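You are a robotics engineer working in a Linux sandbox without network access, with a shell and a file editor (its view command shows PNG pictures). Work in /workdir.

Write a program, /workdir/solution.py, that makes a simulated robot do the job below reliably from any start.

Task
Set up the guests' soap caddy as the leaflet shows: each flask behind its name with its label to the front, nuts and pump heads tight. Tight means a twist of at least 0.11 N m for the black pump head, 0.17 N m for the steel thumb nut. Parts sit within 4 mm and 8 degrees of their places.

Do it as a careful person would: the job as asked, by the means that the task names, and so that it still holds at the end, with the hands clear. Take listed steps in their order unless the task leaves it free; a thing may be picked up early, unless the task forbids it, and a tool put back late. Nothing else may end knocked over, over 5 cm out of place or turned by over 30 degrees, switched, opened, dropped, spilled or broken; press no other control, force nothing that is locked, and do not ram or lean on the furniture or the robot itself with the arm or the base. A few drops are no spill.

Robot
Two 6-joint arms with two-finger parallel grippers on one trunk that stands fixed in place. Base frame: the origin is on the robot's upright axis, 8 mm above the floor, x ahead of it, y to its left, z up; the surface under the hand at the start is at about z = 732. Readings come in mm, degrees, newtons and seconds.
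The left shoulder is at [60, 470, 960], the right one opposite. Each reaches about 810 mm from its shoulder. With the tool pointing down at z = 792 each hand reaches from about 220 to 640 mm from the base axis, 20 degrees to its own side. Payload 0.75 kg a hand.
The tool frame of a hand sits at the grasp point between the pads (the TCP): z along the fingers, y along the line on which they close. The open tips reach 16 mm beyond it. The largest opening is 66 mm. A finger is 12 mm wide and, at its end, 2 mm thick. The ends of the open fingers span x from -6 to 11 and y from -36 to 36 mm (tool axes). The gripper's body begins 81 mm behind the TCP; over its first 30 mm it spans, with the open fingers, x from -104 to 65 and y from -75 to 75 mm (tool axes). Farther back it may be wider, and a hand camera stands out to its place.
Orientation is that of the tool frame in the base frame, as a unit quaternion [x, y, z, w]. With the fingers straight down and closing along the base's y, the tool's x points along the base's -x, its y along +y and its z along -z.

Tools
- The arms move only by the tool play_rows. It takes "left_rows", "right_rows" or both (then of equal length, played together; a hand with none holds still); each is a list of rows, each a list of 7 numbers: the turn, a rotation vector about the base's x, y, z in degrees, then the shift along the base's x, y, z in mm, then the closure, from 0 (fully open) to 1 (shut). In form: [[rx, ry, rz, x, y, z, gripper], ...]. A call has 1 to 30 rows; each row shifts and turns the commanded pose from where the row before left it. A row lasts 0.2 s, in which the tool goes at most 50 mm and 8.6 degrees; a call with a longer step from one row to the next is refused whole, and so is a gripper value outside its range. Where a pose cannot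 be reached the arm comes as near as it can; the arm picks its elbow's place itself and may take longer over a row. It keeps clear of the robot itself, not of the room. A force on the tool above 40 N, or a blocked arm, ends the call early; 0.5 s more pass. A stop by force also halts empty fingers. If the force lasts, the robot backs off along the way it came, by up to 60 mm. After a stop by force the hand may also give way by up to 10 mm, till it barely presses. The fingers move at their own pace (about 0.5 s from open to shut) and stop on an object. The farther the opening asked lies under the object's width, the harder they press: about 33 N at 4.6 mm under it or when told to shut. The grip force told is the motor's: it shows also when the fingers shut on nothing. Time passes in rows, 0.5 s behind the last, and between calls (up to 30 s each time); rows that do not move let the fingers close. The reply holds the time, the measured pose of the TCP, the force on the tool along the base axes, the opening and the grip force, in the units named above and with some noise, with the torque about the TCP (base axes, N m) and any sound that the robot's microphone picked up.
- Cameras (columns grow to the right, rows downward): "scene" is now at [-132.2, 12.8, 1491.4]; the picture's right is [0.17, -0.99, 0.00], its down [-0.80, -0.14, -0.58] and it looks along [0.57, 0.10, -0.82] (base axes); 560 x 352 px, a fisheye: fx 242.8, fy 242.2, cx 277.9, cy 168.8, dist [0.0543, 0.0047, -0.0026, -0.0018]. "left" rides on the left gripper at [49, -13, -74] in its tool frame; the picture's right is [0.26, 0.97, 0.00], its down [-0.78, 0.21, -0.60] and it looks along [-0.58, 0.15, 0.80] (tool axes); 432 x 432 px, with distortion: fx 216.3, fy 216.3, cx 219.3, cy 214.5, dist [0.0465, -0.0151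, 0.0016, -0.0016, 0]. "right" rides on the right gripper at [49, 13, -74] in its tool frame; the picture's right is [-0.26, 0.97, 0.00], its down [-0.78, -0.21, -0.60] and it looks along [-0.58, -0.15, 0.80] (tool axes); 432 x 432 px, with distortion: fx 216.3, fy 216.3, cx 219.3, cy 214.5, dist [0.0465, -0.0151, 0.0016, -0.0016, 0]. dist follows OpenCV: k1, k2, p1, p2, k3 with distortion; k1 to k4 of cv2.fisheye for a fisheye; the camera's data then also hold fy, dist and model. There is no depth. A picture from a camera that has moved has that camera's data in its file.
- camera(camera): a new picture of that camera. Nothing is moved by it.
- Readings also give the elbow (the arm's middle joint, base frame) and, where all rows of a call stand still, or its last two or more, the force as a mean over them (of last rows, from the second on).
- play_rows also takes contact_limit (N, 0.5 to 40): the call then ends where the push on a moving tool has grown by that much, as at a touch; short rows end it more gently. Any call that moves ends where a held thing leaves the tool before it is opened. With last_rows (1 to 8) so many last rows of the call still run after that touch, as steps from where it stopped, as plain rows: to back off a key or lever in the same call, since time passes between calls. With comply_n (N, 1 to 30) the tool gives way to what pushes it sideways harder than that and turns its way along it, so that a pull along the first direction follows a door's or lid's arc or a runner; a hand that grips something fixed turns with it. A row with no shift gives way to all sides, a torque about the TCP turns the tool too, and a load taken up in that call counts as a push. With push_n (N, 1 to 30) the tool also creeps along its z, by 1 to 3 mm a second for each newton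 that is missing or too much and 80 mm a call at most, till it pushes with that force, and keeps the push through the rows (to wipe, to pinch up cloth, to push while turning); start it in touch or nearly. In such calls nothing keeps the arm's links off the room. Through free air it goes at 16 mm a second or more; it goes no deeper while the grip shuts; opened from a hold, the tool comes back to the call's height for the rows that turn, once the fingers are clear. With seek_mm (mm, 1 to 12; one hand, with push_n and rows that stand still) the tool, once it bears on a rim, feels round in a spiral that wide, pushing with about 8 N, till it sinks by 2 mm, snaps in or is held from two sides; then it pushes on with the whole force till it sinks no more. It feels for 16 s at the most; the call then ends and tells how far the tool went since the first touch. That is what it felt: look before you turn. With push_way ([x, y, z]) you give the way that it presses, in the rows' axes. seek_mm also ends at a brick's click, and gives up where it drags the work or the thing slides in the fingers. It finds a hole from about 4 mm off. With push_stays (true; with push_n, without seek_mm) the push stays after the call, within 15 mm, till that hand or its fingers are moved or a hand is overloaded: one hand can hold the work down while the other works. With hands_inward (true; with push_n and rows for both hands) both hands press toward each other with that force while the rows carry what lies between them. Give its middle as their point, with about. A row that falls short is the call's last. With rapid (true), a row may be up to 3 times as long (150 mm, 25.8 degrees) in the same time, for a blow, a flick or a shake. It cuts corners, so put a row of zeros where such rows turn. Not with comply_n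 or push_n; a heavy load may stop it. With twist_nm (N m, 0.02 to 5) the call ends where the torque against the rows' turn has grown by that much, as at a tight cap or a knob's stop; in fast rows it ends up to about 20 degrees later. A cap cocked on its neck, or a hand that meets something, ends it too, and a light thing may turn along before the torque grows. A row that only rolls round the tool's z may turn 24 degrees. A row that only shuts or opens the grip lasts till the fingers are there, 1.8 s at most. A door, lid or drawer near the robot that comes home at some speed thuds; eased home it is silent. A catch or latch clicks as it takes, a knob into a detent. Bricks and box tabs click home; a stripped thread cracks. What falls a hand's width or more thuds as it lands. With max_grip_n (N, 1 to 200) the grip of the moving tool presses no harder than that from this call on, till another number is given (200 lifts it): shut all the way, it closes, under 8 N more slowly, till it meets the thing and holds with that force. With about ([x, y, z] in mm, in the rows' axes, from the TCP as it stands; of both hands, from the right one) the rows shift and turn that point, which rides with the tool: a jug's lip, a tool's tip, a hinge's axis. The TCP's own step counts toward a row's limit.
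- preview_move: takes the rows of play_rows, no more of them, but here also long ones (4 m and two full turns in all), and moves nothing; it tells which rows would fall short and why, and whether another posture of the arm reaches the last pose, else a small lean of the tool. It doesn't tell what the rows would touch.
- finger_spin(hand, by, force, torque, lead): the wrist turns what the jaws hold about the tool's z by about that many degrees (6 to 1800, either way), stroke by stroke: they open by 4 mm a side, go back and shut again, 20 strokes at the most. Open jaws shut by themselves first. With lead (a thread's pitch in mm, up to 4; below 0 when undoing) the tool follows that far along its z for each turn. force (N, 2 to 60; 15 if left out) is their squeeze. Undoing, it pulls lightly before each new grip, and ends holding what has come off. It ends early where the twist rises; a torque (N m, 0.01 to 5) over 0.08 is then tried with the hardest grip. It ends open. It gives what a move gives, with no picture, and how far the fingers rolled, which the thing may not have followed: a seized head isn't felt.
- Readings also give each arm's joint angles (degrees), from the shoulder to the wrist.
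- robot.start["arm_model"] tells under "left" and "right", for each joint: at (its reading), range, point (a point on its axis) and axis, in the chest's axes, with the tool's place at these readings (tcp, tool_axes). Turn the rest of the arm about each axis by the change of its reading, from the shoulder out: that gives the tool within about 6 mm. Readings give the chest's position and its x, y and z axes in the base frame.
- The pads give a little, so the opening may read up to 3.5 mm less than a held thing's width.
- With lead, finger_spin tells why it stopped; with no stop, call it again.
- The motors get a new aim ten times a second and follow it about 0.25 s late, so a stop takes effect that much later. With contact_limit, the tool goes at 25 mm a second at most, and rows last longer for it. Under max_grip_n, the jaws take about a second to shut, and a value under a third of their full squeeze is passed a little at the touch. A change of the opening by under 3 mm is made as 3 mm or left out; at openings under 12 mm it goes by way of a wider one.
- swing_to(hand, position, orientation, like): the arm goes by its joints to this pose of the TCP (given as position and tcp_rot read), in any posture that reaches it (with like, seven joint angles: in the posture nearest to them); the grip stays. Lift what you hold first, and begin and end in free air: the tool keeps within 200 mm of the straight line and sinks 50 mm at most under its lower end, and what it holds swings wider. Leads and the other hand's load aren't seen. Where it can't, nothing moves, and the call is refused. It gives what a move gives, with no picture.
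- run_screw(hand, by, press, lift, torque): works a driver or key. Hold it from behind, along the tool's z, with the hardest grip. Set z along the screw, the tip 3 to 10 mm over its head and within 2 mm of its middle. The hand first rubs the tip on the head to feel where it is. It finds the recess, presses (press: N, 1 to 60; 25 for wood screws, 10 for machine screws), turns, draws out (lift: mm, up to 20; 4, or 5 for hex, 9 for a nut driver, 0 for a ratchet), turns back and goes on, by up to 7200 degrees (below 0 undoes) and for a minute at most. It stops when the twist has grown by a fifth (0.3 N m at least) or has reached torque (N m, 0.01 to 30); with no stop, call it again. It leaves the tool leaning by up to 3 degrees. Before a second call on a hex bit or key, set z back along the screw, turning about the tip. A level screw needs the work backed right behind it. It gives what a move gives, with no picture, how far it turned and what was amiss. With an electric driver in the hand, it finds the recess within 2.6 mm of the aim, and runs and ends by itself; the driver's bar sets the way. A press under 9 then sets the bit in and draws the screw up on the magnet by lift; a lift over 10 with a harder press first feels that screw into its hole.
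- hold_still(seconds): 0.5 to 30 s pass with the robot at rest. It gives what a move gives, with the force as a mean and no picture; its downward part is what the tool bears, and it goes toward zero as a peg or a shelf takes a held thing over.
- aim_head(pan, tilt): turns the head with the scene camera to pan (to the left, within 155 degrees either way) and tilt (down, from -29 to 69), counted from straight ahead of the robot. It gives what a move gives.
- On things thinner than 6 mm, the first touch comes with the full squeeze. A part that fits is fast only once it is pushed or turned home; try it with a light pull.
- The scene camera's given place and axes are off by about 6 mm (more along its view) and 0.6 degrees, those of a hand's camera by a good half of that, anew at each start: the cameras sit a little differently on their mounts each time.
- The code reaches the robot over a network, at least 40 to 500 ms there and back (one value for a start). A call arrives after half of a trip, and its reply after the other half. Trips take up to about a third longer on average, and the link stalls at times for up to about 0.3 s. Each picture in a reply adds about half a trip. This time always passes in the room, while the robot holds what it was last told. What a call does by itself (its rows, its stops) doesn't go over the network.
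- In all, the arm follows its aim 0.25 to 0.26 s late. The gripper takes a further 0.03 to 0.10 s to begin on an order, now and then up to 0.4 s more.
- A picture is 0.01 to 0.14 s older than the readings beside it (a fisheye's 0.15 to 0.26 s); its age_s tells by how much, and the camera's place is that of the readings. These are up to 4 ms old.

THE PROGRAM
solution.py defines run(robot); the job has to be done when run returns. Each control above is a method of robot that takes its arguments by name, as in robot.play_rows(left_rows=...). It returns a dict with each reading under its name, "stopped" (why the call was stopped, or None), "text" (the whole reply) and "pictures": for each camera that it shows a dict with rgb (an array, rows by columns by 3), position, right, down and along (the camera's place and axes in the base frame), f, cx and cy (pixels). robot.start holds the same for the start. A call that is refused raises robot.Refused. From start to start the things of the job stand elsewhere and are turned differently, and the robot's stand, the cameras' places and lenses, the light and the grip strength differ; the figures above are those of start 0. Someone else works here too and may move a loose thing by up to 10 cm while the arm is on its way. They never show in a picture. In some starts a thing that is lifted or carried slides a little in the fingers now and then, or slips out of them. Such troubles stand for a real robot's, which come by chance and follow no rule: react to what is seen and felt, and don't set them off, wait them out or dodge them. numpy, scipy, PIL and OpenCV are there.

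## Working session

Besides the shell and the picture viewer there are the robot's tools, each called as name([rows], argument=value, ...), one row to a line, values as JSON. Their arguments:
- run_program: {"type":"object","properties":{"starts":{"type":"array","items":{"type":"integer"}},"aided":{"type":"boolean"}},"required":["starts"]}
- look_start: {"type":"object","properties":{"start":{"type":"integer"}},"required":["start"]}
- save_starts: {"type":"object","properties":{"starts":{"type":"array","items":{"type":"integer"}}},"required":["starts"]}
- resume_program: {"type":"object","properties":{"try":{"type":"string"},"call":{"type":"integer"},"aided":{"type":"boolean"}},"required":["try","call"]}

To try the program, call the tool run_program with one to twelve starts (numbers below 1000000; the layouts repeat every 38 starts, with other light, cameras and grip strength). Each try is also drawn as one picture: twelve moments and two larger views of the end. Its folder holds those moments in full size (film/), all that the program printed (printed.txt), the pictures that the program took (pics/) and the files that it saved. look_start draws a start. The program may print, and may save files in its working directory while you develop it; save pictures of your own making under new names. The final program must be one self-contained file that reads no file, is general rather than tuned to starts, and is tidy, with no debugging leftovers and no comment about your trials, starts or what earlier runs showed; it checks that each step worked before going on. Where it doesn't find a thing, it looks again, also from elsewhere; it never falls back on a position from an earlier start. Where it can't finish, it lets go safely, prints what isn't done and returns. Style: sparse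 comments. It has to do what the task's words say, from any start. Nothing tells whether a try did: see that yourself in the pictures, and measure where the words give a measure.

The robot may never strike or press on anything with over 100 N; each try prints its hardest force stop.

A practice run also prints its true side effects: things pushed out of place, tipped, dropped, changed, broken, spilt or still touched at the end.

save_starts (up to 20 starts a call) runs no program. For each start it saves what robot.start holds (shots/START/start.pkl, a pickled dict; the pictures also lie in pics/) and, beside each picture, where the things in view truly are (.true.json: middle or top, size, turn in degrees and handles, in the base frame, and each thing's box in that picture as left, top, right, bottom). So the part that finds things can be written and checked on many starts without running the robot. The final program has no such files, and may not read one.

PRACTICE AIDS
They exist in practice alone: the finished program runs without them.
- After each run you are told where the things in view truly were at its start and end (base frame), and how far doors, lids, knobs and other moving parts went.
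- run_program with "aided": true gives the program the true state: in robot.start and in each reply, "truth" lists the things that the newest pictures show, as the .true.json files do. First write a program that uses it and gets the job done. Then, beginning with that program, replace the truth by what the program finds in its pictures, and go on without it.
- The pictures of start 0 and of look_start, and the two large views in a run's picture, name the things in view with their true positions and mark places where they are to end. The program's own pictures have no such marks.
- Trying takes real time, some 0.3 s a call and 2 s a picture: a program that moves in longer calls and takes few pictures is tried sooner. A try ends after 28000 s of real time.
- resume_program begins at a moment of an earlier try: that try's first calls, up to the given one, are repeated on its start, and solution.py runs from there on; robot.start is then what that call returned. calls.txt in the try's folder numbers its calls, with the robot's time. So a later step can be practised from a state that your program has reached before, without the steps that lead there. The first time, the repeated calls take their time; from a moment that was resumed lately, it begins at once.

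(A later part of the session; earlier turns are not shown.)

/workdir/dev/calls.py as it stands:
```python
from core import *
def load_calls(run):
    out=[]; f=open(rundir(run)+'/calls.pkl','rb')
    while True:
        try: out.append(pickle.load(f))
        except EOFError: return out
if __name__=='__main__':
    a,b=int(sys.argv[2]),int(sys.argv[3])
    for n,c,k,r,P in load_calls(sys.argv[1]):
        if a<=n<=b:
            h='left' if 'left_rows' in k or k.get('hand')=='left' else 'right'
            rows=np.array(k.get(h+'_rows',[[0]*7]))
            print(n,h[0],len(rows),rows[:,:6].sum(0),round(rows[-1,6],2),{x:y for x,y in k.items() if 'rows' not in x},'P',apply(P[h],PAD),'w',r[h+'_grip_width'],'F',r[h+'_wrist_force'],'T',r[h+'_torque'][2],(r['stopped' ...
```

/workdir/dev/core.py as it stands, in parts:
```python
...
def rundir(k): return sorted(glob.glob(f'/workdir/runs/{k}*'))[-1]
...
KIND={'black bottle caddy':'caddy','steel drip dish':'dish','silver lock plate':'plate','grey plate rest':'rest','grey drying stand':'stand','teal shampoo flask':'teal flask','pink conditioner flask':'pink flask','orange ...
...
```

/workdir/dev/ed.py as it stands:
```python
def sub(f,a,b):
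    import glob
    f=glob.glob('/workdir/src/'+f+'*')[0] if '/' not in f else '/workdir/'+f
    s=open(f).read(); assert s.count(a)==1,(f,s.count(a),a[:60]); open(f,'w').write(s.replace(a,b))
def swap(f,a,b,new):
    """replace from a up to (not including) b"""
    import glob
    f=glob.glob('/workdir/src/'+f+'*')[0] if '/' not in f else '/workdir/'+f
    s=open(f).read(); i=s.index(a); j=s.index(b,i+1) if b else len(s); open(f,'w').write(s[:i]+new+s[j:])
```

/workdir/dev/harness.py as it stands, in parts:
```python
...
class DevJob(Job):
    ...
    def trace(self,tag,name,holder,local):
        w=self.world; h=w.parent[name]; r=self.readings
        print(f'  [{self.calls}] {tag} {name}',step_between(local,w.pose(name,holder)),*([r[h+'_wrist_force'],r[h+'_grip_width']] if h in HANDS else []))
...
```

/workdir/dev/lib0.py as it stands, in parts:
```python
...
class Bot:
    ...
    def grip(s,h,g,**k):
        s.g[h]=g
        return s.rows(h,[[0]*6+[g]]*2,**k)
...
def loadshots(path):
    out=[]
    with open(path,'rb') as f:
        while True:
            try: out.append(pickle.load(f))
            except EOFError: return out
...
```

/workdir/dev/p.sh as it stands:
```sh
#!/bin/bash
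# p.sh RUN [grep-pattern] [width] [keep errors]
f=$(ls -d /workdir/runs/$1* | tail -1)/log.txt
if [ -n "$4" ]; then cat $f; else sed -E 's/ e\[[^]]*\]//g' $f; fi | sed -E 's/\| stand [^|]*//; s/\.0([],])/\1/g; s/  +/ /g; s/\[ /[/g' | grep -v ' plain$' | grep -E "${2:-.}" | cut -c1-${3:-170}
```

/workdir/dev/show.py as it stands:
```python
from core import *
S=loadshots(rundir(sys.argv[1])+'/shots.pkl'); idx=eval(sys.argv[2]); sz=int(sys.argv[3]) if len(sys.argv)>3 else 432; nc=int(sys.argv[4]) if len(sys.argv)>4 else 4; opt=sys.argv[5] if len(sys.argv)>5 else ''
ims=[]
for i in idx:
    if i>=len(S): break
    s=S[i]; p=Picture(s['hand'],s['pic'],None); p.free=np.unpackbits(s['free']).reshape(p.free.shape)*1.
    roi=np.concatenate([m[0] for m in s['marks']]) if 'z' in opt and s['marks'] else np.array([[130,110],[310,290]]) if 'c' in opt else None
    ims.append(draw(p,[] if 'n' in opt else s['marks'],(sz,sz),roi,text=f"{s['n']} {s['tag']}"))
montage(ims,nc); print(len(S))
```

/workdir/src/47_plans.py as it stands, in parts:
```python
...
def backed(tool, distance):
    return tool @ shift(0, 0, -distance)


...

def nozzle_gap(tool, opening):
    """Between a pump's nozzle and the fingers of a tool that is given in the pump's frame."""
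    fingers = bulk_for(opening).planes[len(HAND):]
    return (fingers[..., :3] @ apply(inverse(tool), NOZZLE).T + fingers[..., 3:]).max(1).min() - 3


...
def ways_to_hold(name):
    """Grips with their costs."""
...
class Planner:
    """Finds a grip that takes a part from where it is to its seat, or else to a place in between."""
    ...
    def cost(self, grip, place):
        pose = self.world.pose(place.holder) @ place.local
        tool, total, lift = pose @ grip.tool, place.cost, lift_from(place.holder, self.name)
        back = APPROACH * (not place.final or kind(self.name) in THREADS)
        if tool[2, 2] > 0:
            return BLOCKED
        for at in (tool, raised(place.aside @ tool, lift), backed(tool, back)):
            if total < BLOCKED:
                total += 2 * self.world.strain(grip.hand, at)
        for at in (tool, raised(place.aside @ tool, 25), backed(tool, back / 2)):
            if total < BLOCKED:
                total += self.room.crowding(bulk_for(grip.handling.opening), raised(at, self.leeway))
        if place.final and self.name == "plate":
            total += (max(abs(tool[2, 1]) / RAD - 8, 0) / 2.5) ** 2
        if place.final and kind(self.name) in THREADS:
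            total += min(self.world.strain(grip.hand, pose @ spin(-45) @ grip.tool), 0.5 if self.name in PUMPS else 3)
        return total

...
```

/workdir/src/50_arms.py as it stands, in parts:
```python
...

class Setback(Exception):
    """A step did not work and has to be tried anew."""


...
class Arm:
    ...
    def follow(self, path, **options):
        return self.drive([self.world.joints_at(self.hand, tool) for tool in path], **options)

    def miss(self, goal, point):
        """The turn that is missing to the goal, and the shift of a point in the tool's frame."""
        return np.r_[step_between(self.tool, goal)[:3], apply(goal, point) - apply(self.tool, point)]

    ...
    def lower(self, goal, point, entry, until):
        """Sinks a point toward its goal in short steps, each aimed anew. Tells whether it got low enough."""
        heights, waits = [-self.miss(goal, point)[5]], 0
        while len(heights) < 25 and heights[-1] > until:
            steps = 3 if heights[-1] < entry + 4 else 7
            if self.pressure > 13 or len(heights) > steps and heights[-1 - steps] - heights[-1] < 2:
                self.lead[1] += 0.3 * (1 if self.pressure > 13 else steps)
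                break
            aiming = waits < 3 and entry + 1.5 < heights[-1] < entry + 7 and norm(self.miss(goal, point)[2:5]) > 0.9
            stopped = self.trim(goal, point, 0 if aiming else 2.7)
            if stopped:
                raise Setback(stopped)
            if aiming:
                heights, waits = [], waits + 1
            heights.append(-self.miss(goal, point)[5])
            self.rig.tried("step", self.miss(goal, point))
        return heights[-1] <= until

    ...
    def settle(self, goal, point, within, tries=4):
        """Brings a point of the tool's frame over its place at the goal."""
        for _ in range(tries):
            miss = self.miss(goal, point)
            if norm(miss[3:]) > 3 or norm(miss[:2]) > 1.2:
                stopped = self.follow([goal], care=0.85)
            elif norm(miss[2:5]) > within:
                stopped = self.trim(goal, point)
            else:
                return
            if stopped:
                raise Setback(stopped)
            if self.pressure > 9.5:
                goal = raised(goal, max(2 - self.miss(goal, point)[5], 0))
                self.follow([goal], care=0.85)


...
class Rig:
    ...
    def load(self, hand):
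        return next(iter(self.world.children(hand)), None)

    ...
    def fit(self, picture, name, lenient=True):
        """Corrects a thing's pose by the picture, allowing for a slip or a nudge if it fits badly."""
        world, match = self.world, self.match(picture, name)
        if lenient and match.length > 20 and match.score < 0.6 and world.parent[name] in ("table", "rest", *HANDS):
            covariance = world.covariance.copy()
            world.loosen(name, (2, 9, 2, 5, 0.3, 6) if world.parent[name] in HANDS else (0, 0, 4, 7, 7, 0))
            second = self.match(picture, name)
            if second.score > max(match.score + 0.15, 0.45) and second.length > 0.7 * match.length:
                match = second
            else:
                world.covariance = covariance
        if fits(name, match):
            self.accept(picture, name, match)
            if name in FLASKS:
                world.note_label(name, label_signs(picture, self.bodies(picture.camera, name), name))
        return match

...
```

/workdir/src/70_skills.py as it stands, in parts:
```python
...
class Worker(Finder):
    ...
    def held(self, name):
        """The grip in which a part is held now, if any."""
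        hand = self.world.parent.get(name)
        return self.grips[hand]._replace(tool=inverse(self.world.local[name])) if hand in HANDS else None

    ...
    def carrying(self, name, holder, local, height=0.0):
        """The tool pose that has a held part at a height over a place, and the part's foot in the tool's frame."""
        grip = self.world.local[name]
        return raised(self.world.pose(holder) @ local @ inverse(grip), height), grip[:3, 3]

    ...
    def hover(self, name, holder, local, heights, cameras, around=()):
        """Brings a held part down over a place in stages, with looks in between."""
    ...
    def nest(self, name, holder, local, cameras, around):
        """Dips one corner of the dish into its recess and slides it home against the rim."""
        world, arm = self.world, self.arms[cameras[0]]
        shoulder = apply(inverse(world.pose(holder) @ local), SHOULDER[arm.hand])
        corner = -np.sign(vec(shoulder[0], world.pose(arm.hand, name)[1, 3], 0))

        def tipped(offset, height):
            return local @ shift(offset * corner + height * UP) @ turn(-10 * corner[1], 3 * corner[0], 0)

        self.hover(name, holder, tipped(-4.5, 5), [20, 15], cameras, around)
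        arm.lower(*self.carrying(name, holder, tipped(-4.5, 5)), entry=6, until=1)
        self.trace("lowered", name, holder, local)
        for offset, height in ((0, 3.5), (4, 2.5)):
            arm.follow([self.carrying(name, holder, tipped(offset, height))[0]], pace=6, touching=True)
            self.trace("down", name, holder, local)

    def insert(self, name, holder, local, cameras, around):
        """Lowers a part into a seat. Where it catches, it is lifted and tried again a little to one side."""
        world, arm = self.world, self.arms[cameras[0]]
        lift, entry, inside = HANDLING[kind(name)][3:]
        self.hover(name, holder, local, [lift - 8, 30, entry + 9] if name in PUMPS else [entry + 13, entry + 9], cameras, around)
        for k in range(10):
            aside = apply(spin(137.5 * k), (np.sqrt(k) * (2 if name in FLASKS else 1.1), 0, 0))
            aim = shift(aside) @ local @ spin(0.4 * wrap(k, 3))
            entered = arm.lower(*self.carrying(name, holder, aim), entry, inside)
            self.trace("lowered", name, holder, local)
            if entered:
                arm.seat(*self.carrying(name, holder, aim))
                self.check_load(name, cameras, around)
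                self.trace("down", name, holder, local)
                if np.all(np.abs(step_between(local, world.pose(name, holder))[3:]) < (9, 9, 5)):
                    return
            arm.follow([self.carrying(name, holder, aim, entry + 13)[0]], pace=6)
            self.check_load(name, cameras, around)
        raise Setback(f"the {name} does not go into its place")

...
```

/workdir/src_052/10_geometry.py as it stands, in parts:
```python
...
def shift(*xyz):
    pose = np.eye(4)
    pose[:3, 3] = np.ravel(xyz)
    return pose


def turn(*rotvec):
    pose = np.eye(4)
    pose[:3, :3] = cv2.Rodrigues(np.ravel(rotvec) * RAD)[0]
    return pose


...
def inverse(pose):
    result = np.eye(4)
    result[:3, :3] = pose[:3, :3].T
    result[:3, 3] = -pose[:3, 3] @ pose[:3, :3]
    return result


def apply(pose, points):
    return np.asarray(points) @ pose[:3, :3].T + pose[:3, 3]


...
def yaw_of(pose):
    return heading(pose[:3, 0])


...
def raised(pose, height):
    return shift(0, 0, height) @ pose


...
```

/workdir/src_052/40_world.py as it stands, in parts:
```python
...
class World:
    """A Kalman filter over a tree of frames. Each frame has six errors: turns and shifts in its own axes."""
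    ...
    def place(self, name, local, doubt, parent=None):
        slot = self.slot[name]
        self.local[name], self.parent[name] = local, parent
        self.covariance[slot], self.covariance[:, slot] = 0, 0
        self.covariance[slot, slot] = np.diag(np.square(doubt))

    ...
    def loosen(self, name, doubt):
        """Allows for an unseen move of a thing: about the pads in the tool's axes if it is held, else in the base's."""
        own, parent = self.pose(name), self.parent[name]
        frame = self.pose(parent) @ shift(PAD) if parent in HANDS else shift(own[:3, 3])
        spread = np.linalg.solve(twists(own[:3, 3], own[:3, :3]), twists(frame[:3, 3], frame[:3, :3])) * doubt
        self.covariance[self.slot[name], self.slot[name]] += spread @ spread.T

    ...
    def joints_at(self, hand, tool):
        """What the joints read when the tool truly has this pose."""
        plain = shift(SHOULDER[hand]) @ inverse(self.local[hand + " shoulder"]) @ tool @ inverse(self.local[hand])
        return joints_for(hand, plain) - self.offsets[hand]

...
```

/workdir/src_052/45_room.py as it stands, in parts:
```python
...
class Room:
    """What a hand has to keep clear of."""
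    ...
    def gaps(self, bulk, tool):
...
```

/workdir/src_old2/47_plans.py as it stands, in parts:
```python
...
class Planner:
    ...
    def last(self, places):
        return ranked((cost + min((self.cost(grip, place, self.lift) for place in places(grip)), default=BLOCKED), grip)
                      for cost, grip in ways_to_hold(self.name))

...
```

View /workdir/pics/m.png

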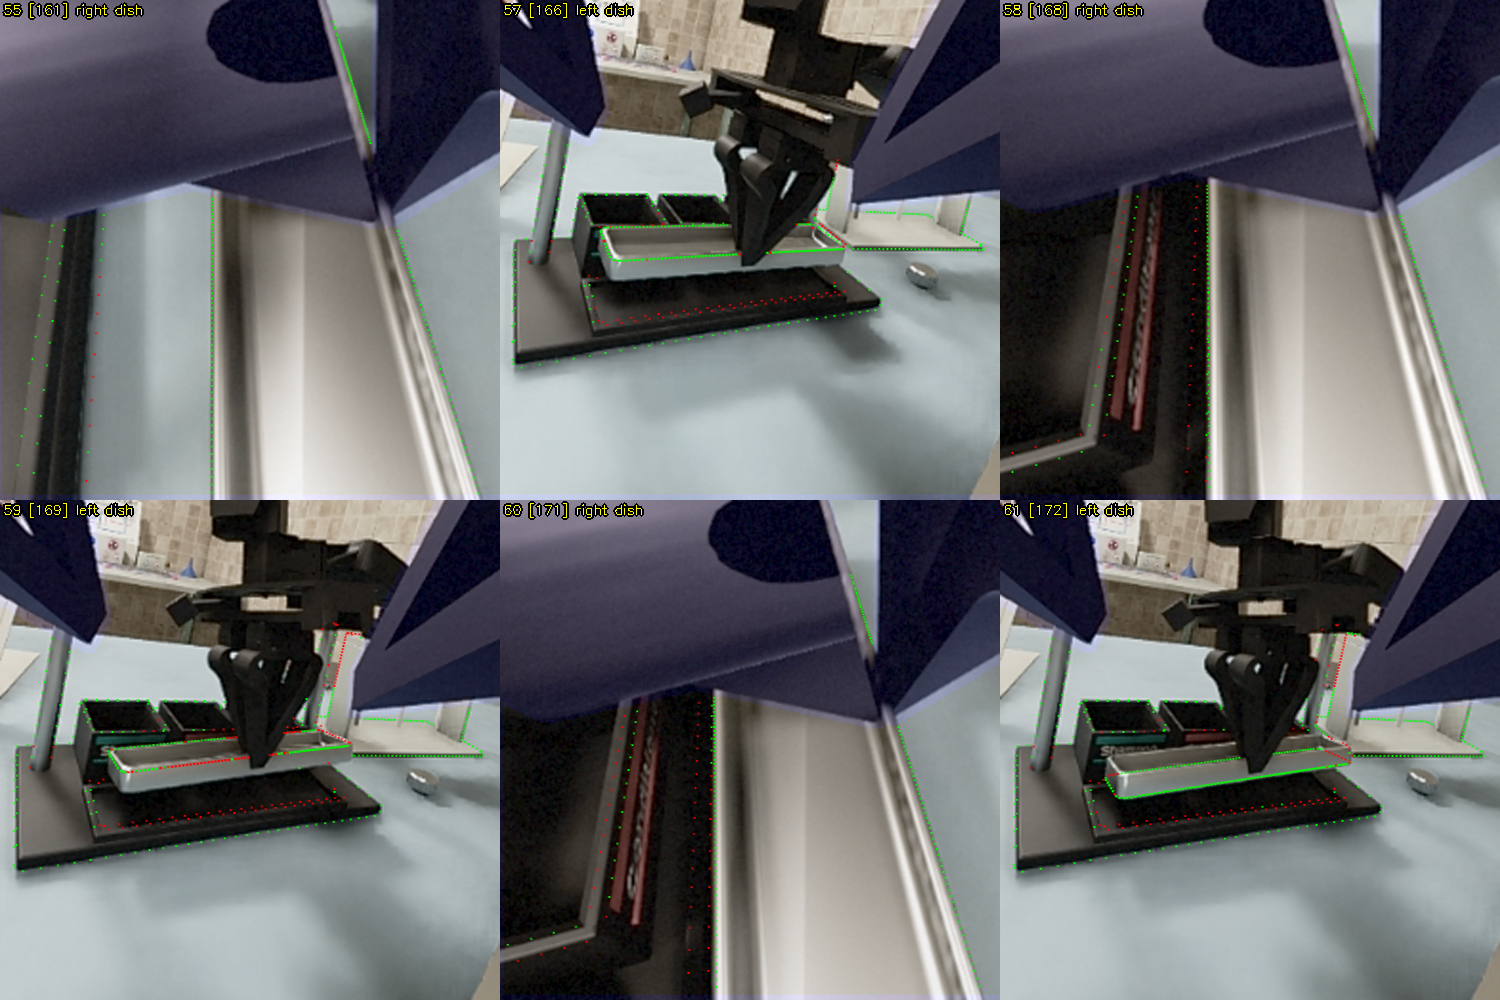

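```bash
cd /workdir; grep -E '^#|!!|lowered' runs/053_start394/log.txt | sed -E 's/(stand|caddy) [^|]*\|//g' | awk '{print substr($0,1,90)}' | sed -n '12,30p'; grep -E '^#|!!|lowered' runs/053_start394/log.txt | sed -E 's/(stand|caddy) [^|]*\|//g' | awk '{print substr($0,1,90)}' | tail -6;  cd dev; python3 calls.py 053_start394 60 70 | cut -c1-160;  python3 calls.py 053_start394 222 226 | cut -c1-160
```

```text
#11 [35] left dish 0.81/543/2.2 e[179.7  -5.9  -3.3  -1.2]
#12 [37] left dish 0.81/546/1.1 e[179.9  -5.6  -3.5  -1. ]
#13 [39] left dish 0.77/594/1.2 e[179.9  -5.7  -3.4  -0.8]
#14 [43] left dish 0.77/310/4.2 e[179.6  -5.5  -3.3  -0.2]
#15 [48] left  dish 0.69/324/5.9 e[180.   -3.8  -1.6  -0.3]
#16 [49] right   dish 0.61/339/4.4 e[-179.7   -3.    -3.6   -2. ]
#17 [51] left  dish 0.72/322/3.7 e[-178.5   -4.5   -2.5   -2.4]
#18 [52] right   dish 0.38/340/2.5 e[-178.5   -4.3   -2.5   -2.3]
#19 [53] left  dish 0.76/322/2.3 e[-178.4   -4.    -2.2   -2.7]
#20 [54] right   dish 0.41/340/2.7 e[-178.6   -3.8   -2.9   -3.6]
  [60] lowered dish [-9.4  2.3  0.1 -4.7 -4.2  5.4] [-7.1, 7.7, 2.0] 1.9
#21 [64] left plain
#22 [67] right plain
!! [69] play_rows stopped in row 30 (left hand): the held thing left the tool; the command
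#23 [76] scene plain
#24 [79] left plain
#25 [81] left plain
#26 [83] left plain
#27 [85] left plain
#77 [213] right plain
#78 [218] scene plain
#79 [220] left plain
#80 [222] left plain
#81 [224] left plain
!! [225] play_rows stopped in row 5 (left hand): the held thing left the tool; the command
60 l 3 [-0.   0.1 -0.1 -0.5 -0.4 -2.7] 1.0 {} P [409.3  54.4 777.1] w 1.9 F [-7.1, 7.7, 2.0] T -0.05 
61 l 3 [ 1.   0.9  0.1  3.5 -4.2 -1.6] 1.0 {} P [412.5  50.1 774. ] w 1.9 F [-10.1, 12.0, 1.5] T 0.0 
62 l 3 [-0.4 -0.1 -0.3  1.1  0.2  4.7] 1.0 {} P [412.6  49.5 776.7] w 1.9 F [-4.6, 3.9, 0.3] T 0.0 
63 l 8 [ -1.1  -1.1  -0.1 -11.8  13.5  43.3] 1.0 {} P [396.4  64.2 799.2] w 1.9 F [6.5, -7.6, -3.8] T 0.04 
65 r 3 [0. 0. 0. 0. 0. 0.] 0.0 {} P [283.8 -48.4 890.6] w 66.0 F [0.1, 1.1, 2.4] T -0.16 
66 r 5 [ 1.6 -0.   2.4 27.5 38.2 -4.5] 0.0 {} P [307.8 -13.5 881.3] w 66.0 F [-2.5, -5.2, 1.8] T -0.16 
68 r 3 [ 0.4 -0.1 -0.1 -0.4 -0.2  4.5] 0.0 {} P [308.5 -13.2 881.7] w 66.0 F [-1.3, -1.1, 0.5] T -0.09 
69 l 30 [  3.5 -13.8  77.3 -88.1 317.6 263.4] 1.0 {} P [ 312.9  367.  1086.8] w 0.0 F [-1.7, -1.1, -0.7] T 0.03 stopped in row 30 (left hand): the held thing le
70 l 3 [-0.2 -0.6  0.  -0.6  0.2  3.1] 1.0 {} P [ 312.7  367.2 1086.9] w 0.0 F [-0.5, 0.5, -1.9] T 0.0 
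223 l 10 [   3.2    6.7   10.1 -101.5  -61.5   -1. ] 1.0 {} P [ 236.8  151.9 1062.3] w 1.9 F [-3.5, 6.9, -4.3] T -0.02 
225 l 14 [ -3.   -7.9  65.4 103.3  21.    2.4] 1.0 {} P [ 271.9  153.7 1062.5] w 0.0 F [-0.8, 1.1, -1.5] T -0.01 stopped in row 5 (left hand): the held thing le
226 l 3 [-0.6 -0.4  0.  -0.3  0.5  4.5] 1.0 {} P [ 271.8  153.8 1062.5] w 0.0 F [0.7, -2.1, -0.4] T -0.02 
```

```bash
cd /workdir/dev; cat > t_slip.py <<'E'
from core import *
from calls import load_calls
for d in sorted(sum([glob.glob(f'/workdir/runs/{k}*') for k in sys.argv[1:]],[])):
    if not os.path.exists(d+'/calls.pkl'): continue
    S=loadshots(d+'/shots.pkl'); last={}; out=[]; n=0
    C=load_calls(os.path.basename(d))
    opens={h:[c[0] for c in C if h+'_rows' in c[2] and c[2][h+'_rows'][-1][6]<1] for h in HANDS}
    for s in S:
        call=int(s['tag'][1:].split(']')[0])
        for h in HANDS:
            r=s['reply']
            if r[h+'_grip_force']<10: continue
            tool=s['poses'][h]; key=(h,sum(k<call for k in opens[h]))
            T=[(norm(apply(tool,PAD)-(np.array(t['centre'])+(0,0,60*('flask' in t['name'])+35*('pump' in t['name'])))),t) for t in s['truth'] or [] if KIND.get(t['name']) not in('caddy','rest','stand',None)]
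            if not T: continue
            dist,t=min(T,key=lambda k:k[0])
            if dist>48: continue
            rel=apply(inverse(tool),t['centre'])
            if key in last and last[key][1]==t['name']:
                j=rel-last[key][0]
                if norm(j)>4: out.append(f"#{s['n']} {KIND[t['name']].split()[-1]} {tool[:3,:3]@j} tilt{t['tilt']}")
            else: n+=1
            last[key]=(rel,t['name'])
    print(os.path.basename(d),n,'carries;',[c[0] for c in C if 'left the tool' in (c[3]['stopped'] or '')],' | '.join(out)[:400])
E
timeout 550 python3 t_slip.py 04 05
```

```text
Traceback (most recent call last):
  File "/workdir/dev/t_slip.py", line 5, in <module>
    S=loadshots(d+'/shots.pkl'); last={}; out=[]; n=0
  File "/workdir/dev/lib0.py", line 73, in loadshots
    with open(path,'rb') as f:
         ~~~~^^^^^^^^^^^
FileNotFoundError: [Errno 2] No such file or directory: '/workdir/runs/040_start380/shots.pkl'
```

```bash
cd /workdir/dev; sed -i "s#if not os.path.exists(d+'/calls.pkl'): continue#if not (os.path.exists(d+'/calls.pkl') and os.path.exists(d+'/shots.pkl')): continue#" t_slip.py; timeout 550 python3 t_slip.py 04 05 2>&1 | tail -40
```

```text
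041_start380 9 carries; [582] #15 dish [ 4.9  1.7 -1.5] tilt0 | #22 dish [-4.5 -0.5  1.2] tilt1 | #51 flask [-0.6  4.1 -0.2] tilt1 | #84 flask [ 0.5 -0.1 -6.5] tilt29 | #89 flask [-2.2 -0.6 -3.3] tilt30 | #95 flask [-2.8  2.2  5.3] tilt0 | #147 nut [-2.9  4.8 -0.4] tilt1 | #165 nut [15.8  3.9  9.5] tilt2
041_start381 7 carries; [] #15 dish [-9.8 -2.3  2.4] tilt0 | #44 flask [-5.9 -7.8  1.1] tilt2 | #72 flask [-7.5 -8.5  1.3] tilt0 | #86 plate [-8.3 -2.5 -0.5] tilt1 | #100 nut [ 2.7 -6.1 -0.3] tilt1 | #108 nut [-0.4 -6.1 -1.4] tilt0 | #114 nut [-4.1  2.1  6.4] tilt4
041_start382 8 carries; [576, 822, 858, 906] #26 dish [-22.5  21.4   1.5] tilt1 | #40 flask [1.1 3.8 0.6] tilt0 | #54 flask [-0.6 -8.5 -0.4] tilt0 | #72 flask [-0.8 -9.1  1.8] tilt1 | #82 flask [-17.9  15.6  -3.5] tilt0 | #83 flask [ -5.7 -14.9   0.8] tilt1 | #84 flask [-4.7 15.4  0.3] tilt1 | #86 flask [-10.1  15.    1.2] tilt1 | #87 flask [-14.  -17.3  -1.9] tilt1 | #93 flask [-16.2 -17.9   3.6] tilt0 | #103 flask [-18.   15.5  -4.3] tilt1
041_start383 6 carries; [283] #15 dish [-4.5 -4.3 -2.5] tilt1 | #29 flask [-3.8  0.9  1.7] tilt0 | #44 flask [-7.9 -2.1 -3.1] tilt0 | #58 flask [-7.   3.4  1.3] tilt1 | #72 plate [-5.4 -6.3  2.6] tilt0
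041_start384 7 carries; [294, 414, 542, 702] #15 dish [-6.7  0.6  2.1] tilt1 | #29 flask [ 6.4 -7.5  1.1] tilt1 | #43 flask [ -0.8 -14.6   0.3] tilt1 | #57 flask [-3.4  2.2  1.3] tilt1 | #85 nut [ 4.  -1.6 -0.1] tilt2 | #123 nut [-10.3  -0.6   0.2] tilt1 | #139 nut [-8.7  1.2 -1.2] tilt11 | #140 nut [ 4.5 -6.8 -0. ] tilt11 | #142 nut [ 3.3 -6.9  0.5] tilt10 | #143 nut [-8.6  1.7  0.3] tilt10
041_start386 6 carries; [] #15 dish [-3.4 -7.1  2.6] tilt2 | #43 flask [ -3.7 -11.4   0.5] tilt1 | #57 flask [-3.3  1.9  1.5] tilt1 | #71 plate [ -3.7 -11.5   1.3] tilt2 | #87 nut [-5.2  2.4  0.4] tilt1 | #95 nut [ 2.2 -9.1 -1.5] tilt2 | #107 nut [ 4.7 -4.8  8.4] tilt3
045_start384 0 carries; [] 
046_start384 15 carries; [] #17 nut [ 3.1 -3.7 -0.9] tilt0
047_start384 7 carries; [] #2 nut [ 3.3 -3.2 -3.2] tilt0
048_start384 2 carries; [] #2 nut [-2.7  4.  -5.4] tilt0
049_start384 17 carries; [] #26 nut [ 4.  -2.8  0.3] tilt0 | #44 nut [ 4.2 -3.   2. ] tilt0
050_start384 9 carries; [] #23 nut [ 5.7 -2.4  1. ] tilt0
051_start386 1 carries; [] #4 nut [-4.6  1.7  0.8] tilt2
052_start380 19 carries; [] #35 dish [-4.5 -2.1  1.6] tilt2 | #45 dish [-5.5  3.5  3.3] tilt44 | #56 dish [5.6 5.4 1.5] tilt2 | #77 dish [ 4.9  4.2 -2. ] tilt2 | #94 dish [-4.1  3.8  2.9] tilt44 | #105 dish [4.8 5.5 3.5] tilt1 | #112 dish [-4.1 -1.3  0.9] tilt2 | #187 flask [-1.4 -1.1 -5.8] tilt26 | #198 flask [-1.2  2.5  5.4] tilt1 | #307 pump [ 0.9  3.9 -0.4] tilt0 | #343 pump [ 4.3  2.5 -0.8] tilt1 | #375 pump [ 1.6  4.6 
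052_start381 11 carries; [] #15 dish [-3.1  5.6  3.2] tilt0 | #25 dish [-6.6 -1.8 -9.3] tilt19 | #26 dish [-7.  -6.8  3.1] tilt17 | #27 dish [-1.4  8.4  0. ] tilt19 | #29 dish [-0.3  5.1  1.6] tilt19 | #30 dish [-3.4 -4.6 -3.3] tilt19 | #36 dish [-1.1  9.3  6. ] tilt1 | #75 flask [-5.2  1.   0.9] tilt2 | #103 flask [-6.7  1.4  1. ] tilt0 | #117 plate [-2.4  6.1  0.1] tilt1
052_start382 1 carries; [] #26 dish [-23.6  16.5   1.1] tilt2
052_start383 1 carries; [45, 162] 
052_start384 5 carries; [276] #15 dish [-5.5  1.2  2.7] tilt0 | #29 flask [ 5.8 -2.6  1.6] tilt1 | #41 flask [-4.2  0.6  0.6] tilt1 | #49 flask [ 0.6 -8.1  0.3] tilt1
052_start385 8 carries; [] #15 dish [9.8 1.5 2.6] tilt2 | #43 dish [ 4.9 -4.  -4.4] tilt13 | #54 dish [4.7 3.  5.3] tilt4 | #82 dish [ 4.2 -3.5 -3.7] tilt9 | #93 dish [5.3 1.3 1.9] tilt4 | #97 dish [-0.9  6.4  1.2] tilt10 | #108 dish [4.4 0.2 3.3] tilt1 | #115 dish [2.7 2.6 3.4] tilt1 | #129 flask [ 4.1 -2.7  1.9] tilt2 | #171 plate [ 4.4 -0.4 -1.1] tilt2 | #185 flask [  0.8 -13.4  13.2] tilt12 | #187 flask [  3.  -13.5   3
052_start386 11 carries; [231, 1954] #15 dish [-4.8 -1.   1.5] tilt2 | #43 dish [ -2.2   5.  -10. ] tilt16 | #44 dish [-3.7 -4.2  2.4] tilt16 | #45 dish [-2.   4.6  1.2] tilt16 | #47 dish [ 1.3  2.7 -4.3] tilt14 | #48 dish [-1.3 -2.7 -3. ] tilt15 | #54 dish [-4.4 -0.7  7.1] tilt2 | #117 flask [-9.5 -1.7  0.1] tilt1 | #145 plate [-8.5  0.4 -5.4] tilt3 | #187 nut [-5.5  1.9 -0.4] tilt4 | #214 nut [ 1.8 -2.  -3.9] tilt6 | #226 nut [-5.4
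052_start388 14 carries; [] #15 dish [-18.8  -4.8   1.9] tilt5 | #56 dish [-11.4   8.8  -5.9] tilt29 | #57 dish [-3.5 -9.3  1.8] tilt30 | #58 dish [-3.7  8.9  1.5] tilt30 | #60 dish [-5.7  9.2  2.1] tilt29 | #61 dish [-7.9 -9.9 -3.5] tilt29 | #67 dish [-8.4 -9.8 11.8] tilt1 | #83 flask [-9.1 -9.3 -0.3] tilt2 | #111 flask [-0.8  7.1  2.2] tilt1 | #141 nut [-12.8  -7.1  -2.1] tilt5 | #169 nut [-8.1 -7.8  1.2] tilt5 | #192 pump
052_start389 10 carries; [] #15 dish [-5.5  3.4  1. ] tilt1 | #43 flask [-6.7 -4.4  0.1] tilt0 | #57 flask [-4.  -4.7  1.8] tilt0 | #73 flask [-8.3  0.5 -8.5] tilt18 | #74 flask [-5.2 -9.3  2. ] tilt20 | #75 flask [-1.9  6.6  1.7] tilt20 | #77 flask [-2.9  3.7  1.3] tilt19 | #78 flask [-2.4 -5.3 -4.6] tilt19 | #84 flask [-0.5 -4.6  7.3] tilt1 | #169 nut [-4.  -1.4  0.2] tilt35 | #196 pump [-6.   2.6 -1.8] tilt1 | #212 pump [
052_start390 13 carries; [] #15 dish [-16.4   8.8   0.6] tilt2 | #29 flask [-9.8 -5.3  0.4] tilt1 | #36 flask [-14.   -4.2   0.9] tilt0 | #51 flask [-14.1  13.7   2.9] tilt0 | #65 flask [-0.   4.9  1.5] tilt0 | #93 nut [-7.6 -5.  -2.7] tilt0 | #96 nut [-9.2 13.  -5.8] tilt37 | #97 nut [-13.8  -7.4   1. ] tilt38 | #98 nut [-0.4 10.8  1.4] tilt38 | #100 nut [-1.3 10.1  1.4] tilt37 | #101 nut [-4.8 -6.1 -2.1] tilt37 | #107 nut 
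053_start391 0 carries; [] 
053_start392 3 carries; [] #15 dish [-3.9  1.6  2.7] tilt1 | #23 dish [-2.8  1.2 -4.5] tilt29 | #34 dish [-2.3  1.   5.4] tilt7 | #38 dish [-2.4  3.  -4. ] tilt28 | #49 dish [-2.2 -0.6  4.1] tilt12
053_start393 2 carries; [] #15 dish [-1.4 -3.   4.2] tilt2
053_start394 2 carries; [69, 225] #15 dish [ 9.3  4.2 -3.2] tilt2 | #38 dish [ 6.7 -2.  -1.1] tilt1 | #46 dish [ 2.   7.2 -8.3] tilt3 | #47 dish [-0.4  3.2  3.1] tilt4 | #50 dish [ 6.2 -2.4  0.5] tilt3 | #51 dish [ 1.5  5.9 -4.4] tilt3 | #57 dish [ 5.  -3.5  4.4] tilt13 | #63 dish [ 2.7  7.1 -7. ] tilt3 | #64 dish [-0.3  3.7  3. ] tilt4 | #67 dish [ 5.7 -1.9  0. ] tilt3 | #68 dish [ 0.6  3.6 -3.8] tilt3 | #74 dish [ 6.4 -3.3  6.2]
053_start396 1 carries; [] #15 dish [-7.   5.7  1.6] tilt2
053_start398 2 carries; [] #15 dish [ 2.8 -3.  -0.4] tilt1 | #22 dish [-1.1 -8.2  2.6] tilt2
```

```bash
cd /workdir/dev; cat > t_slip2.py <<'E'
from core import *
from calls import load_calls
for d in sorted(sum([glob.glob(f'/workdir/runs/{k}*') for k in sys.argv[1:]],[])):
    if not os.path.exists(d+'/calls.pkl'): continue
    C=load_calls(os.path.basename(d))
    for i,(n,c,k,r,P) in enumerate(C):
        if 'left the tool' in (r['stopped'] or ''):
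            h='left' if 'left_rows' in k else 'right'; j=i-1
            while j>0 and C[j][3][h+'_grip_force']>10: j-=1
            rows=np.array(k[h+'_rows'])
            print(os.path.basename(d),n,h[0],'w',C[i-1][3][h+'_grip_width'],'->',r[h+'_grip_width'],'g',C[i-1][3][h+'_grip_force'],'held %.0fs'%(r['time']-C[j+1][3]['time']),r['stopped'][11:18],len(rows),'z',round(C[j+1][4][h][2,3]),round(C[i-1][4][h][2,3]),round(P[h][2,3]),'step',round(norm(rows[:,3:6],axis=1).max()))
E
timeout 550 python3 t_slip2.py 03 04 05 2>&1 | tail -30
```

```text
041_start380 582 l w 19.1 -> 0.0 g 25.5 held 119s row 5 ( 14 z 747 890 903 step 21
041_start382 576 l w 23.0 -> 0.0 g 21.8 held 9s row 6 ( 7 z 896 895 898 step 1
041_start382 822 l w 23.0 -> 0.0 g 22.0 held 6s row 18  23 z 896 896 901 step 22
041_start382 858 l w 23.0 -> 0.0 g 22.3 held 6s row 25  30 z 891 891 892 step 15
041_start382 906 l w 22.6 -> 0.0 g 22.0 held 10s row 30  30 z 890 890 891 step 18
041_start383 283 l w 22.4 -> 0.0 g 20.8 held 52s row 3 ( 3 z 757 909 915 step 4
041_start384 294 r w 22.8 -> 0.0 g 24.0 held 42s row 4 ( 4 z 766 911 935 step 35
041_start384 414 l w 22.9 -> 0.0 g 24.4 held 8s row 29  30 z 902 902 904 step 20
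041_start384 542 r w 22.8 -> 0.0 g 23.7 held 161s row 6 ( 7 z 769 923 960 step 7
041_start384 702 r w 22.8 -> 0.0 g 23.6 held 6s row 16  30 z 906 906 905 step 24
042_start384 324 l w 22.8 -> 0.0 g 24.0 held 0s row 4 ( 18 z 903 906 903 step 32
043_start384 327 l w 22.6 -> 0.0 g 23.9 held 5s row 4 ( 5 z 906 914 921 step 5
052_start383 45 l w 2.0 -> 0.0 g 20.5 held 7s row 8 ( 30 z 761 790 865 step 16
052_start383 162 l w 4.0 -> 0.0 g 21.1 held 2s row 5 ( 10 z 763 763 772 step 19
052_start384 276 l w 41.5 -> 0.0 g 23.7 held 7s row 16  26 z 773 802 949 step 23
052_start386 231 l w 1.9 -> 0.0 g 33.1 held 303s row 3 ( 3 z 769 797 796 step 3
052_start386 1954 r w 20.0 -> 0.0 g 32.6 held 450s row 7 ( 7 z 918 957 969 step 18
053_start394 69 l w 1.9 -> 0.0 g 31.9 held 50s row 30  30 z 760 807 1095 step 25
053_start394 225 l w 1.9 -> 0.0 g 31.6 held 234s row 5 ( 14 z 761 1070 1070 step 9
```

```bash
cd /workdir; dev/p.sh 052_start384 . 220 e | grep -B9 -A1 'left the tool' | head -9 | sed -E 's/caddy [^|]*\|//'; dev/p.sh 052_start383 . 220 e | grep -B6 'left the tool' | head -7 | sed -E 's/caddy [^|]*\|//'; cd dev; python3 calls.py 052_start384 268 276 | cut -c1-150; python3 calls.py 052_start383 39 45 | cut -c1-150
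```

```text
#71 [259] left  teal f 0.74/278/1.2 e[0.8 -1.4 4.4 -4.2]
#72 [260] right  teal f 0.64/486/4.5 e[1.3 -0.4 4.2 -2.5]
 [260] left teal flask [-0.2 0.3 0.4 -1.1 -0.9 -1.4]
** CHECKPOINT 260 t 442.6 cpu 76 done teal flask
== [260] plate left lean -10 w42 to caddy cost 0.1 [0. 25.2 131. ] 180 True
#73 [265] left  plate 0.82/858/2.3 e[-179.3 -0.4 2.2 -1.2]
#74 [267] left  plate 0.82/871/0.7 e[-179.3 -0.4 2.1 -1.3]
#75 [269] left  plate 0.81/940/2.2 e[-179.3 0.9 2.7 -1.2]
#76 [275] left  plate 0.78/954/0.7 e[-179.1 1.4 2.8 -1.4]
** CHECKPOINT 32 t 61.0 cpu 63 recovered
== [32] dish left lean 10 w1.5 to caddy cost 0.3 [0. -31.1 10. ] 0 True
#11 [35] left dish 0.84/350/2.2 e[0.6 -3.6 -1.5 -1.7]
#12 [37] left dish 0.83/351/0.5 e[0.6 -3.8 -1.4 -1.6]
#13 [39] left dish 0.82/376/1.0 e[0.7 -4.2 -0.8 -1.7]
#14 [44] left dish 0.82/213/1.7 e[0.7 -4.1 -0.1 -1.5]
!! [45] play_rows stopped in row 8 (left hand): the held thing left the tool; the commanded pose is now the measured one []
268 l 4 [ -0.5   0.2   0.    0.8  -8.9 -23.3] 0.2 {} P [250.   26.7 788.6] w 53.5 F [-3.0, 6.2, 2.3] T -0.02 
270 l 3 [  0.1  -0.1   0.    1.1  -3.9 -21.2] 0.2 {} P [251.1  25.5 766.5] w 53.5 F [-3.4, 5.7, 1.4] T -0.07 
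271 l 3 [-0.4 -0.3 -0.2  0.6 -1.5  0.3] 0.2 {} P [251.1  22.8 766.1] w 53.5 F [-2.6, 5.0, 2.0] T -0.05 
272 l 3 [ 0.5  0.   0.2  1.6  2.6 -0.4] 0.2 {} P [251.8  23.5 766.1] w 53.5 F [-4.0, 4.8, 1.1] T 0.03 
273 l 3 [0. 0. 0. 0. 0. 0.] 1.0 {} P [252.6  23.8 765.9] w 41.5 F [-1.1, 1.5, 1.3] T 0.02 
274 l 9 [-2.4 -1.1 -0.1  3.2 -6.6 48.9] 1.0 {} P [254.2  21.1 794.8] w 41.5 F [-0.2, -1.2, -5.3] T 0.03 
276 l 26 [  2.7   3.1  28.3 178.6   5.7 103.9] 1.0 {} P [362.5 -12.1 941.6] w 0.0 F [4.5, -4.7, 2.5] T -0.02 stopped in row 16 (left hand): the held t
40 l 3 [ -0.3  -0.3  -0.1  -0.7   2.8 -18.6] 0.73 {} P [278.5 389.3 752.7] w 17.2 F [1.2, -0.9, 2.6] T 0.06 
41 l 3 [ 0.1  0.6  0.  -1.6  1.3  0.1] 0.73 {} P [277.3 390.1 752.4] w 17.2 F [0.5, -0.7, 0.2] T -0.08 
42 l 3 [0. 0. 0. 0. 0. 0.] 1.0 {} P [277.1 390.2 752.4] w 2.0 F [1.6, -1.9, 1.4] T -0.01 
43 l 10 [-0.9 -2.1  0.   8.5 -4.  36. ] 1.0 {} P [278.2 390.1 781.5] w 2.0 F [-1.1, 0.2, -5.0] T -0.03 
45 l 30 [  -1.5   -0.6 -130.8   66.2 -205.5  166.7] 1.0 {} P [277.3 367.8 856.9] w 0.0 F [0.5, -1.3, -0.2] T -0.02 stopped in row 8 (left hand): the h
```

```bash
cd /workdir/dev; cat > t_jump.py <<'E'
from core import *
from calls import load_calls
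tot=0
for d in sorted(sum([glob.glob(f'/workdir/runs/{k}*') for k in sys.argv[1:]],[])):
    C=load_calls(os.path.basename(d)); out=[]
    for i,(n,c,k,r,P) in enumerate(C[1:],1):
        if c!='play_rows': continue
        h='left' if 'left_rows' in k else 'right'; rows=np.array(k[h+'_rows']); cmd=rows[:,3:6].sum(0)
        mv=np.array(r[h+'_position'])-C[i-1][3][h+'_position']
        if len(rows)<=4 and norm(cmd)<12:
            tot+=1
            if norm(mv-cmd*np.clip(mv@cmd/(cmd@cmd+1e-9),0,1))>6: out.append(f'{n} c{cmd} m{mv} g{rows[-1,6]:.1f}')
    print(os.path.basename(d),len(out),' | '.join(out[:3]))
print(tot)
C=load_calls('053_start392')
for n,c,k,r,P in C:
    if 175<=n<=179: print(n,r['time'],r['right_position'],r['right_joint angles'])
E
timeout 550 python3 t_jump.py 052_start389 052_start390 053 2>&1 | tail -30
```

```text
052_start389 3 338 c[0.1 0.5 8. ] m[ 0.2 -1.1 -8.1] g1.0 | 449 c[0. 0. 0.] m[-0.3 -0.7 -7. ] g0.4 | 565 c[-1.7  2.7 -3.5] m[-4.3 -0.2 -8.9] g1.0
052_start390 2 91 c[-0.6 -1.   5. ] m[ -4.1   1.5 -15.5] g1.0 | 1029 c[0. 0. 0.] m[-1.1  0.3 -5.9] g0.3
053_start391 0 
053_start392 2 177 c[1.2 2.8 7.6] m[-1.  -0.8 -7.1] g1.0 | 178 c[0. 0. 0.] m[0.7 1.2 5.9] g0.7
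053_start393 0 
053_start394 1 170 c[ 0.8 -1.6  6. ] m[ 3.1 -2.9 15.6] g1.0
053_start396 0 
053_start398 2 36 c[-2.9  4.2  7. ] m[-1.2  4.8 -5.7] g0.7 | 63 c[ 1.8  4.9 -9.6] m[ -3.1   3.3 -13.2] g0.7
1133
175 414.7 [441.3, -55.0, 789.6] [46.5, 66.8, 0.0, 30.3, 2.7, 92.5, 132.8]
176 416.4 [443.8, -51.4, 789.3] [46.5, 70.7, 0.0, 22.6, 2.9, 96.6, 133.4]
177 418.0 [442.8, -52.2, 782.2] [46.5, 70.6, 0.0, 24.1, 3.0, 95.4, 133.4]
178 419.8 [443.5, -51.0, 788.1] [46.5, 70.7, 0.0, 22.9, 3.0, 96.3, 133.4]
179 422.6 [433.5, -66.2, 848.9] [46.2, 56.5, 0.0, 39.2, 2.9, 93.4, 132.9]
```

```bash
cd /workdir/dev; cat > e4.py <<'E'
from ed import *
sub('47','''def nozzle_gap(''','''def tipped(seat, grip, offset):
    """The dish over its seat with one corner low, the one across from the fingers and away from the shoulder."""
    corner = -np.sign(vec(apply(inverse(seat), SHOULDER[grip.hand])[0], grip.tool[1, 3], 0))
    return shift(offset * corner + 5 * UP) @ turn(-10 * corner[1], 3 * corner[0], 0)


def nozzle_gap(''')
sub('47','''        pose = self.world.pose(place.holder) @ place.local
''','''        pose = self.world.pose(place.holder) @ place.local
        if place.final and self.name == "dish":
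            pose = pose @ tipped(pose, grip, 3)
''')
swap('70','''        world, arm = self.world, self.arms[cameras[0]]
        shoulder = ''','    def insert','''        arm, seat = self.arms[cameras[0]], self.world.pose(holder) @ local
        start, *way = (local @ tipped(seat, self.held(name), offset) for offset in (-4.5, 0, 3.5))
        self.hover(name, holder, start, [20, 15], cameras, around)
        arm.lower(*self.carrying(name, holder, start), entry=6, until=-5)
        self.trace("lowered", name, holder, local)
        height = -arm.miss(*self.carrying(name, holder, start))[5]
        for aim in way:
            arm.follow([self.carrying(name, holder, aim, height - 1)[0]], pace=6, touching=True)
            self.trace("down", name, holder, local)

''')
swap('50','''            if self.pressure > 13 or''','''            aiming =''','''            if self.pressure > TOUCH or len(heights) > steps and heights[-1 - steps] - heights[-1] < 2:
                self.lead[1] += 0.3 * (1 if self.pressure > TOUCH else steps)
                break
''')
sub('50','self.pressure > 9.5','self.pressure > TOUCH')
sub('50','''class Setback(''','''TOUCH = 9  # An upward force in N that the joints' friction does not reach.


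class Setback(''')
sub('50','''            world.loosen(name, (2, 9, 2, 5, 0.3, 6) if world.parent[name] in HANDS else (0, 0, 4, 7, 7, 0))''',
'''            slip = (2, 7, 1, 2, 0.3, 1.5) if name in ("dish", "plate") else (2, 9, 2, 5, 0.3, 6)
            world.loosen(name, slip if world.parent[name] in HANDS else (0, 0, 4, 7, 7, 0))''')
E
python3 e4.py; cat > off.py <<'E'
from core import *
def state(run,call=None):
    d=rundir(run); call=call or min(int(f.split('_')[-1][:-4]) for f in glob.glob(d+'/state_*.pkl') if int(f.split('_')[-1][:-4])>20)
    W,A,D=pickle.load(open(d+f'/state_{call}.pkl','rb')); w=World(); w.__dict__.update(W); return w
def why(w,name,n=12,hand=None):
    room=Room(w,[name]); out=[]
    for c,g in ways_to_hold(name):
        if hand and g.hand!=hand: continue
        t=w.pose(name)@g.tool; J=[w.joints_at(g.hand,a) for a in (t,raised(t,28),backed(t,56))]
        m=min(np.minimum(j-JOINT_LOW,JOINT_HIGH-j).min() for j in J); gaps=np.min([room.gaps(bulk_for(g.handling.opening),a) for a in (t,raised(t,25),backed(t,28))],axis=0)
        out.append((-min(m,3)-min(gaps.min(),3),g.hand,g.lean,g.tool[:3,3],J[0],m,gaps.min(),gaps.argmin()))
    for o in sorted(out,key=lambda k:k[0])[:n]: print(*o[1:5],'margin %.0f gap %.0f piece %d'%o[5:])
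E
python3 -c "
from off import *
w=state('053_start391'); print(w.pose('dish')[:3,3],yaw_of(w.pose('dish')))
why(w,'dish',8)
p=Planner(w,'dish'); print(len(p.first),[(round(c,1),g.lean) for c,g in p.first[:5]],[ (e.cost,e.aside[:3,3]) for e in p.exits])
"
```

```text
[ 884.3 -249.7  737.2] 94.33522398809508
left 0 [-31.5 -17.3  22.5] [ -42.    76.9   13.4    2.8   88.8 -138.1] margin -19 gap 6 piece 4
left 10 [-32.9 -17.3  23.8] [ -43.2   77.    13.4    9.6   96.  -139.1] margin -19 gap 6 piece 4
left 20 [-34.4 -17.3  24.6] [ -44.4   77.4   13.4   16.3  103.2 -139.2] margin -19 gap 6 piece 4
left 30 [-36.  -17.3  24.9] [ -45.4   78.    13.4   23.   110.1 -138.4] margin -19 gap 6 piece 4
left 38 [-37.2 -17.3  24.6] [ -46.2   78.8   13.4   28.7  115.5 -137.1] margin -19 gap 6 piece 4
left 45 [-38.2 -17.3  24.2] [ -46.7   79.5   13.4   33.9  120.  -135.4] margin -19 gap 6 piece 4
left 52 [-39.1 -17.3  23.4] [ -47.2   80.3   13.4   39.4  124.2 -133.2] margin -19 gap 6 piece 4
left -10 [-30.2 -17.3  22.6] [ -40.7   77.    13.4   -4.3   81.6 -136.2] margin -19 gap 6 piece 4
0 [] [(0, array([0., 0., 0.]))]
```

```bash
cd /workdir; dev/p.sh 053_start391 'choose' 150 | head -16; cd dev; python3 show.py 053_start391 "[0,1,2,3,4,5]" 400 3 n
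```

```text
 choose caddy table [0.22, -0.03, -0.05, -0.07, -0.21, 0.22] True [455.8 97.1 740.3] 
 choose teal flask table [0.24, -0, 0.24] True [457.7 363.9 735.2] 
 choose pink flask table [0.29, 0.29, 0.31, 0.3, 0.31, 0.31] True [357.4 395. 734. ] 
 choose orange flask table [0.31, 0.31, 0.31, 0.31] True [396.6 293.1 734.1] 
 choose plate table [0.4, 0.4] True [250.2 150.3 748.9] 
 choose dish table [0.12, 0.13] True [882.3 -251.1 734.9] 
 choose leaflet table [0.31, 0.31] True [641.7 384.7 735.1] 
 choose stand table [0.32, 0.31] True [489.9 -172.3 737.7] 
 choose first pump stand [0.19, 0.18, 0.25, 0.33, 0.21, 0.21, 0.33] True [500.7 -234.7 851.3] 
 choose second pump stand [0.2, 0.18, 0.23, 0.3, 0.19, 0.19, 0.31] True [491.5 -173.3 851.2] 
 choose third pump stand [0.19, 0.2, 0.24, 0.34, 0.22, 0.19, 0.34] True [482.1 -111.9 851.3] 
 choose first nut table [0.32, 0.35, 0.35, 0.32] True [377.5 -81.1 737.2] 
 choose second nut table [0.32, 0.32] True [303.3 -115.5 737.2] 
66
```

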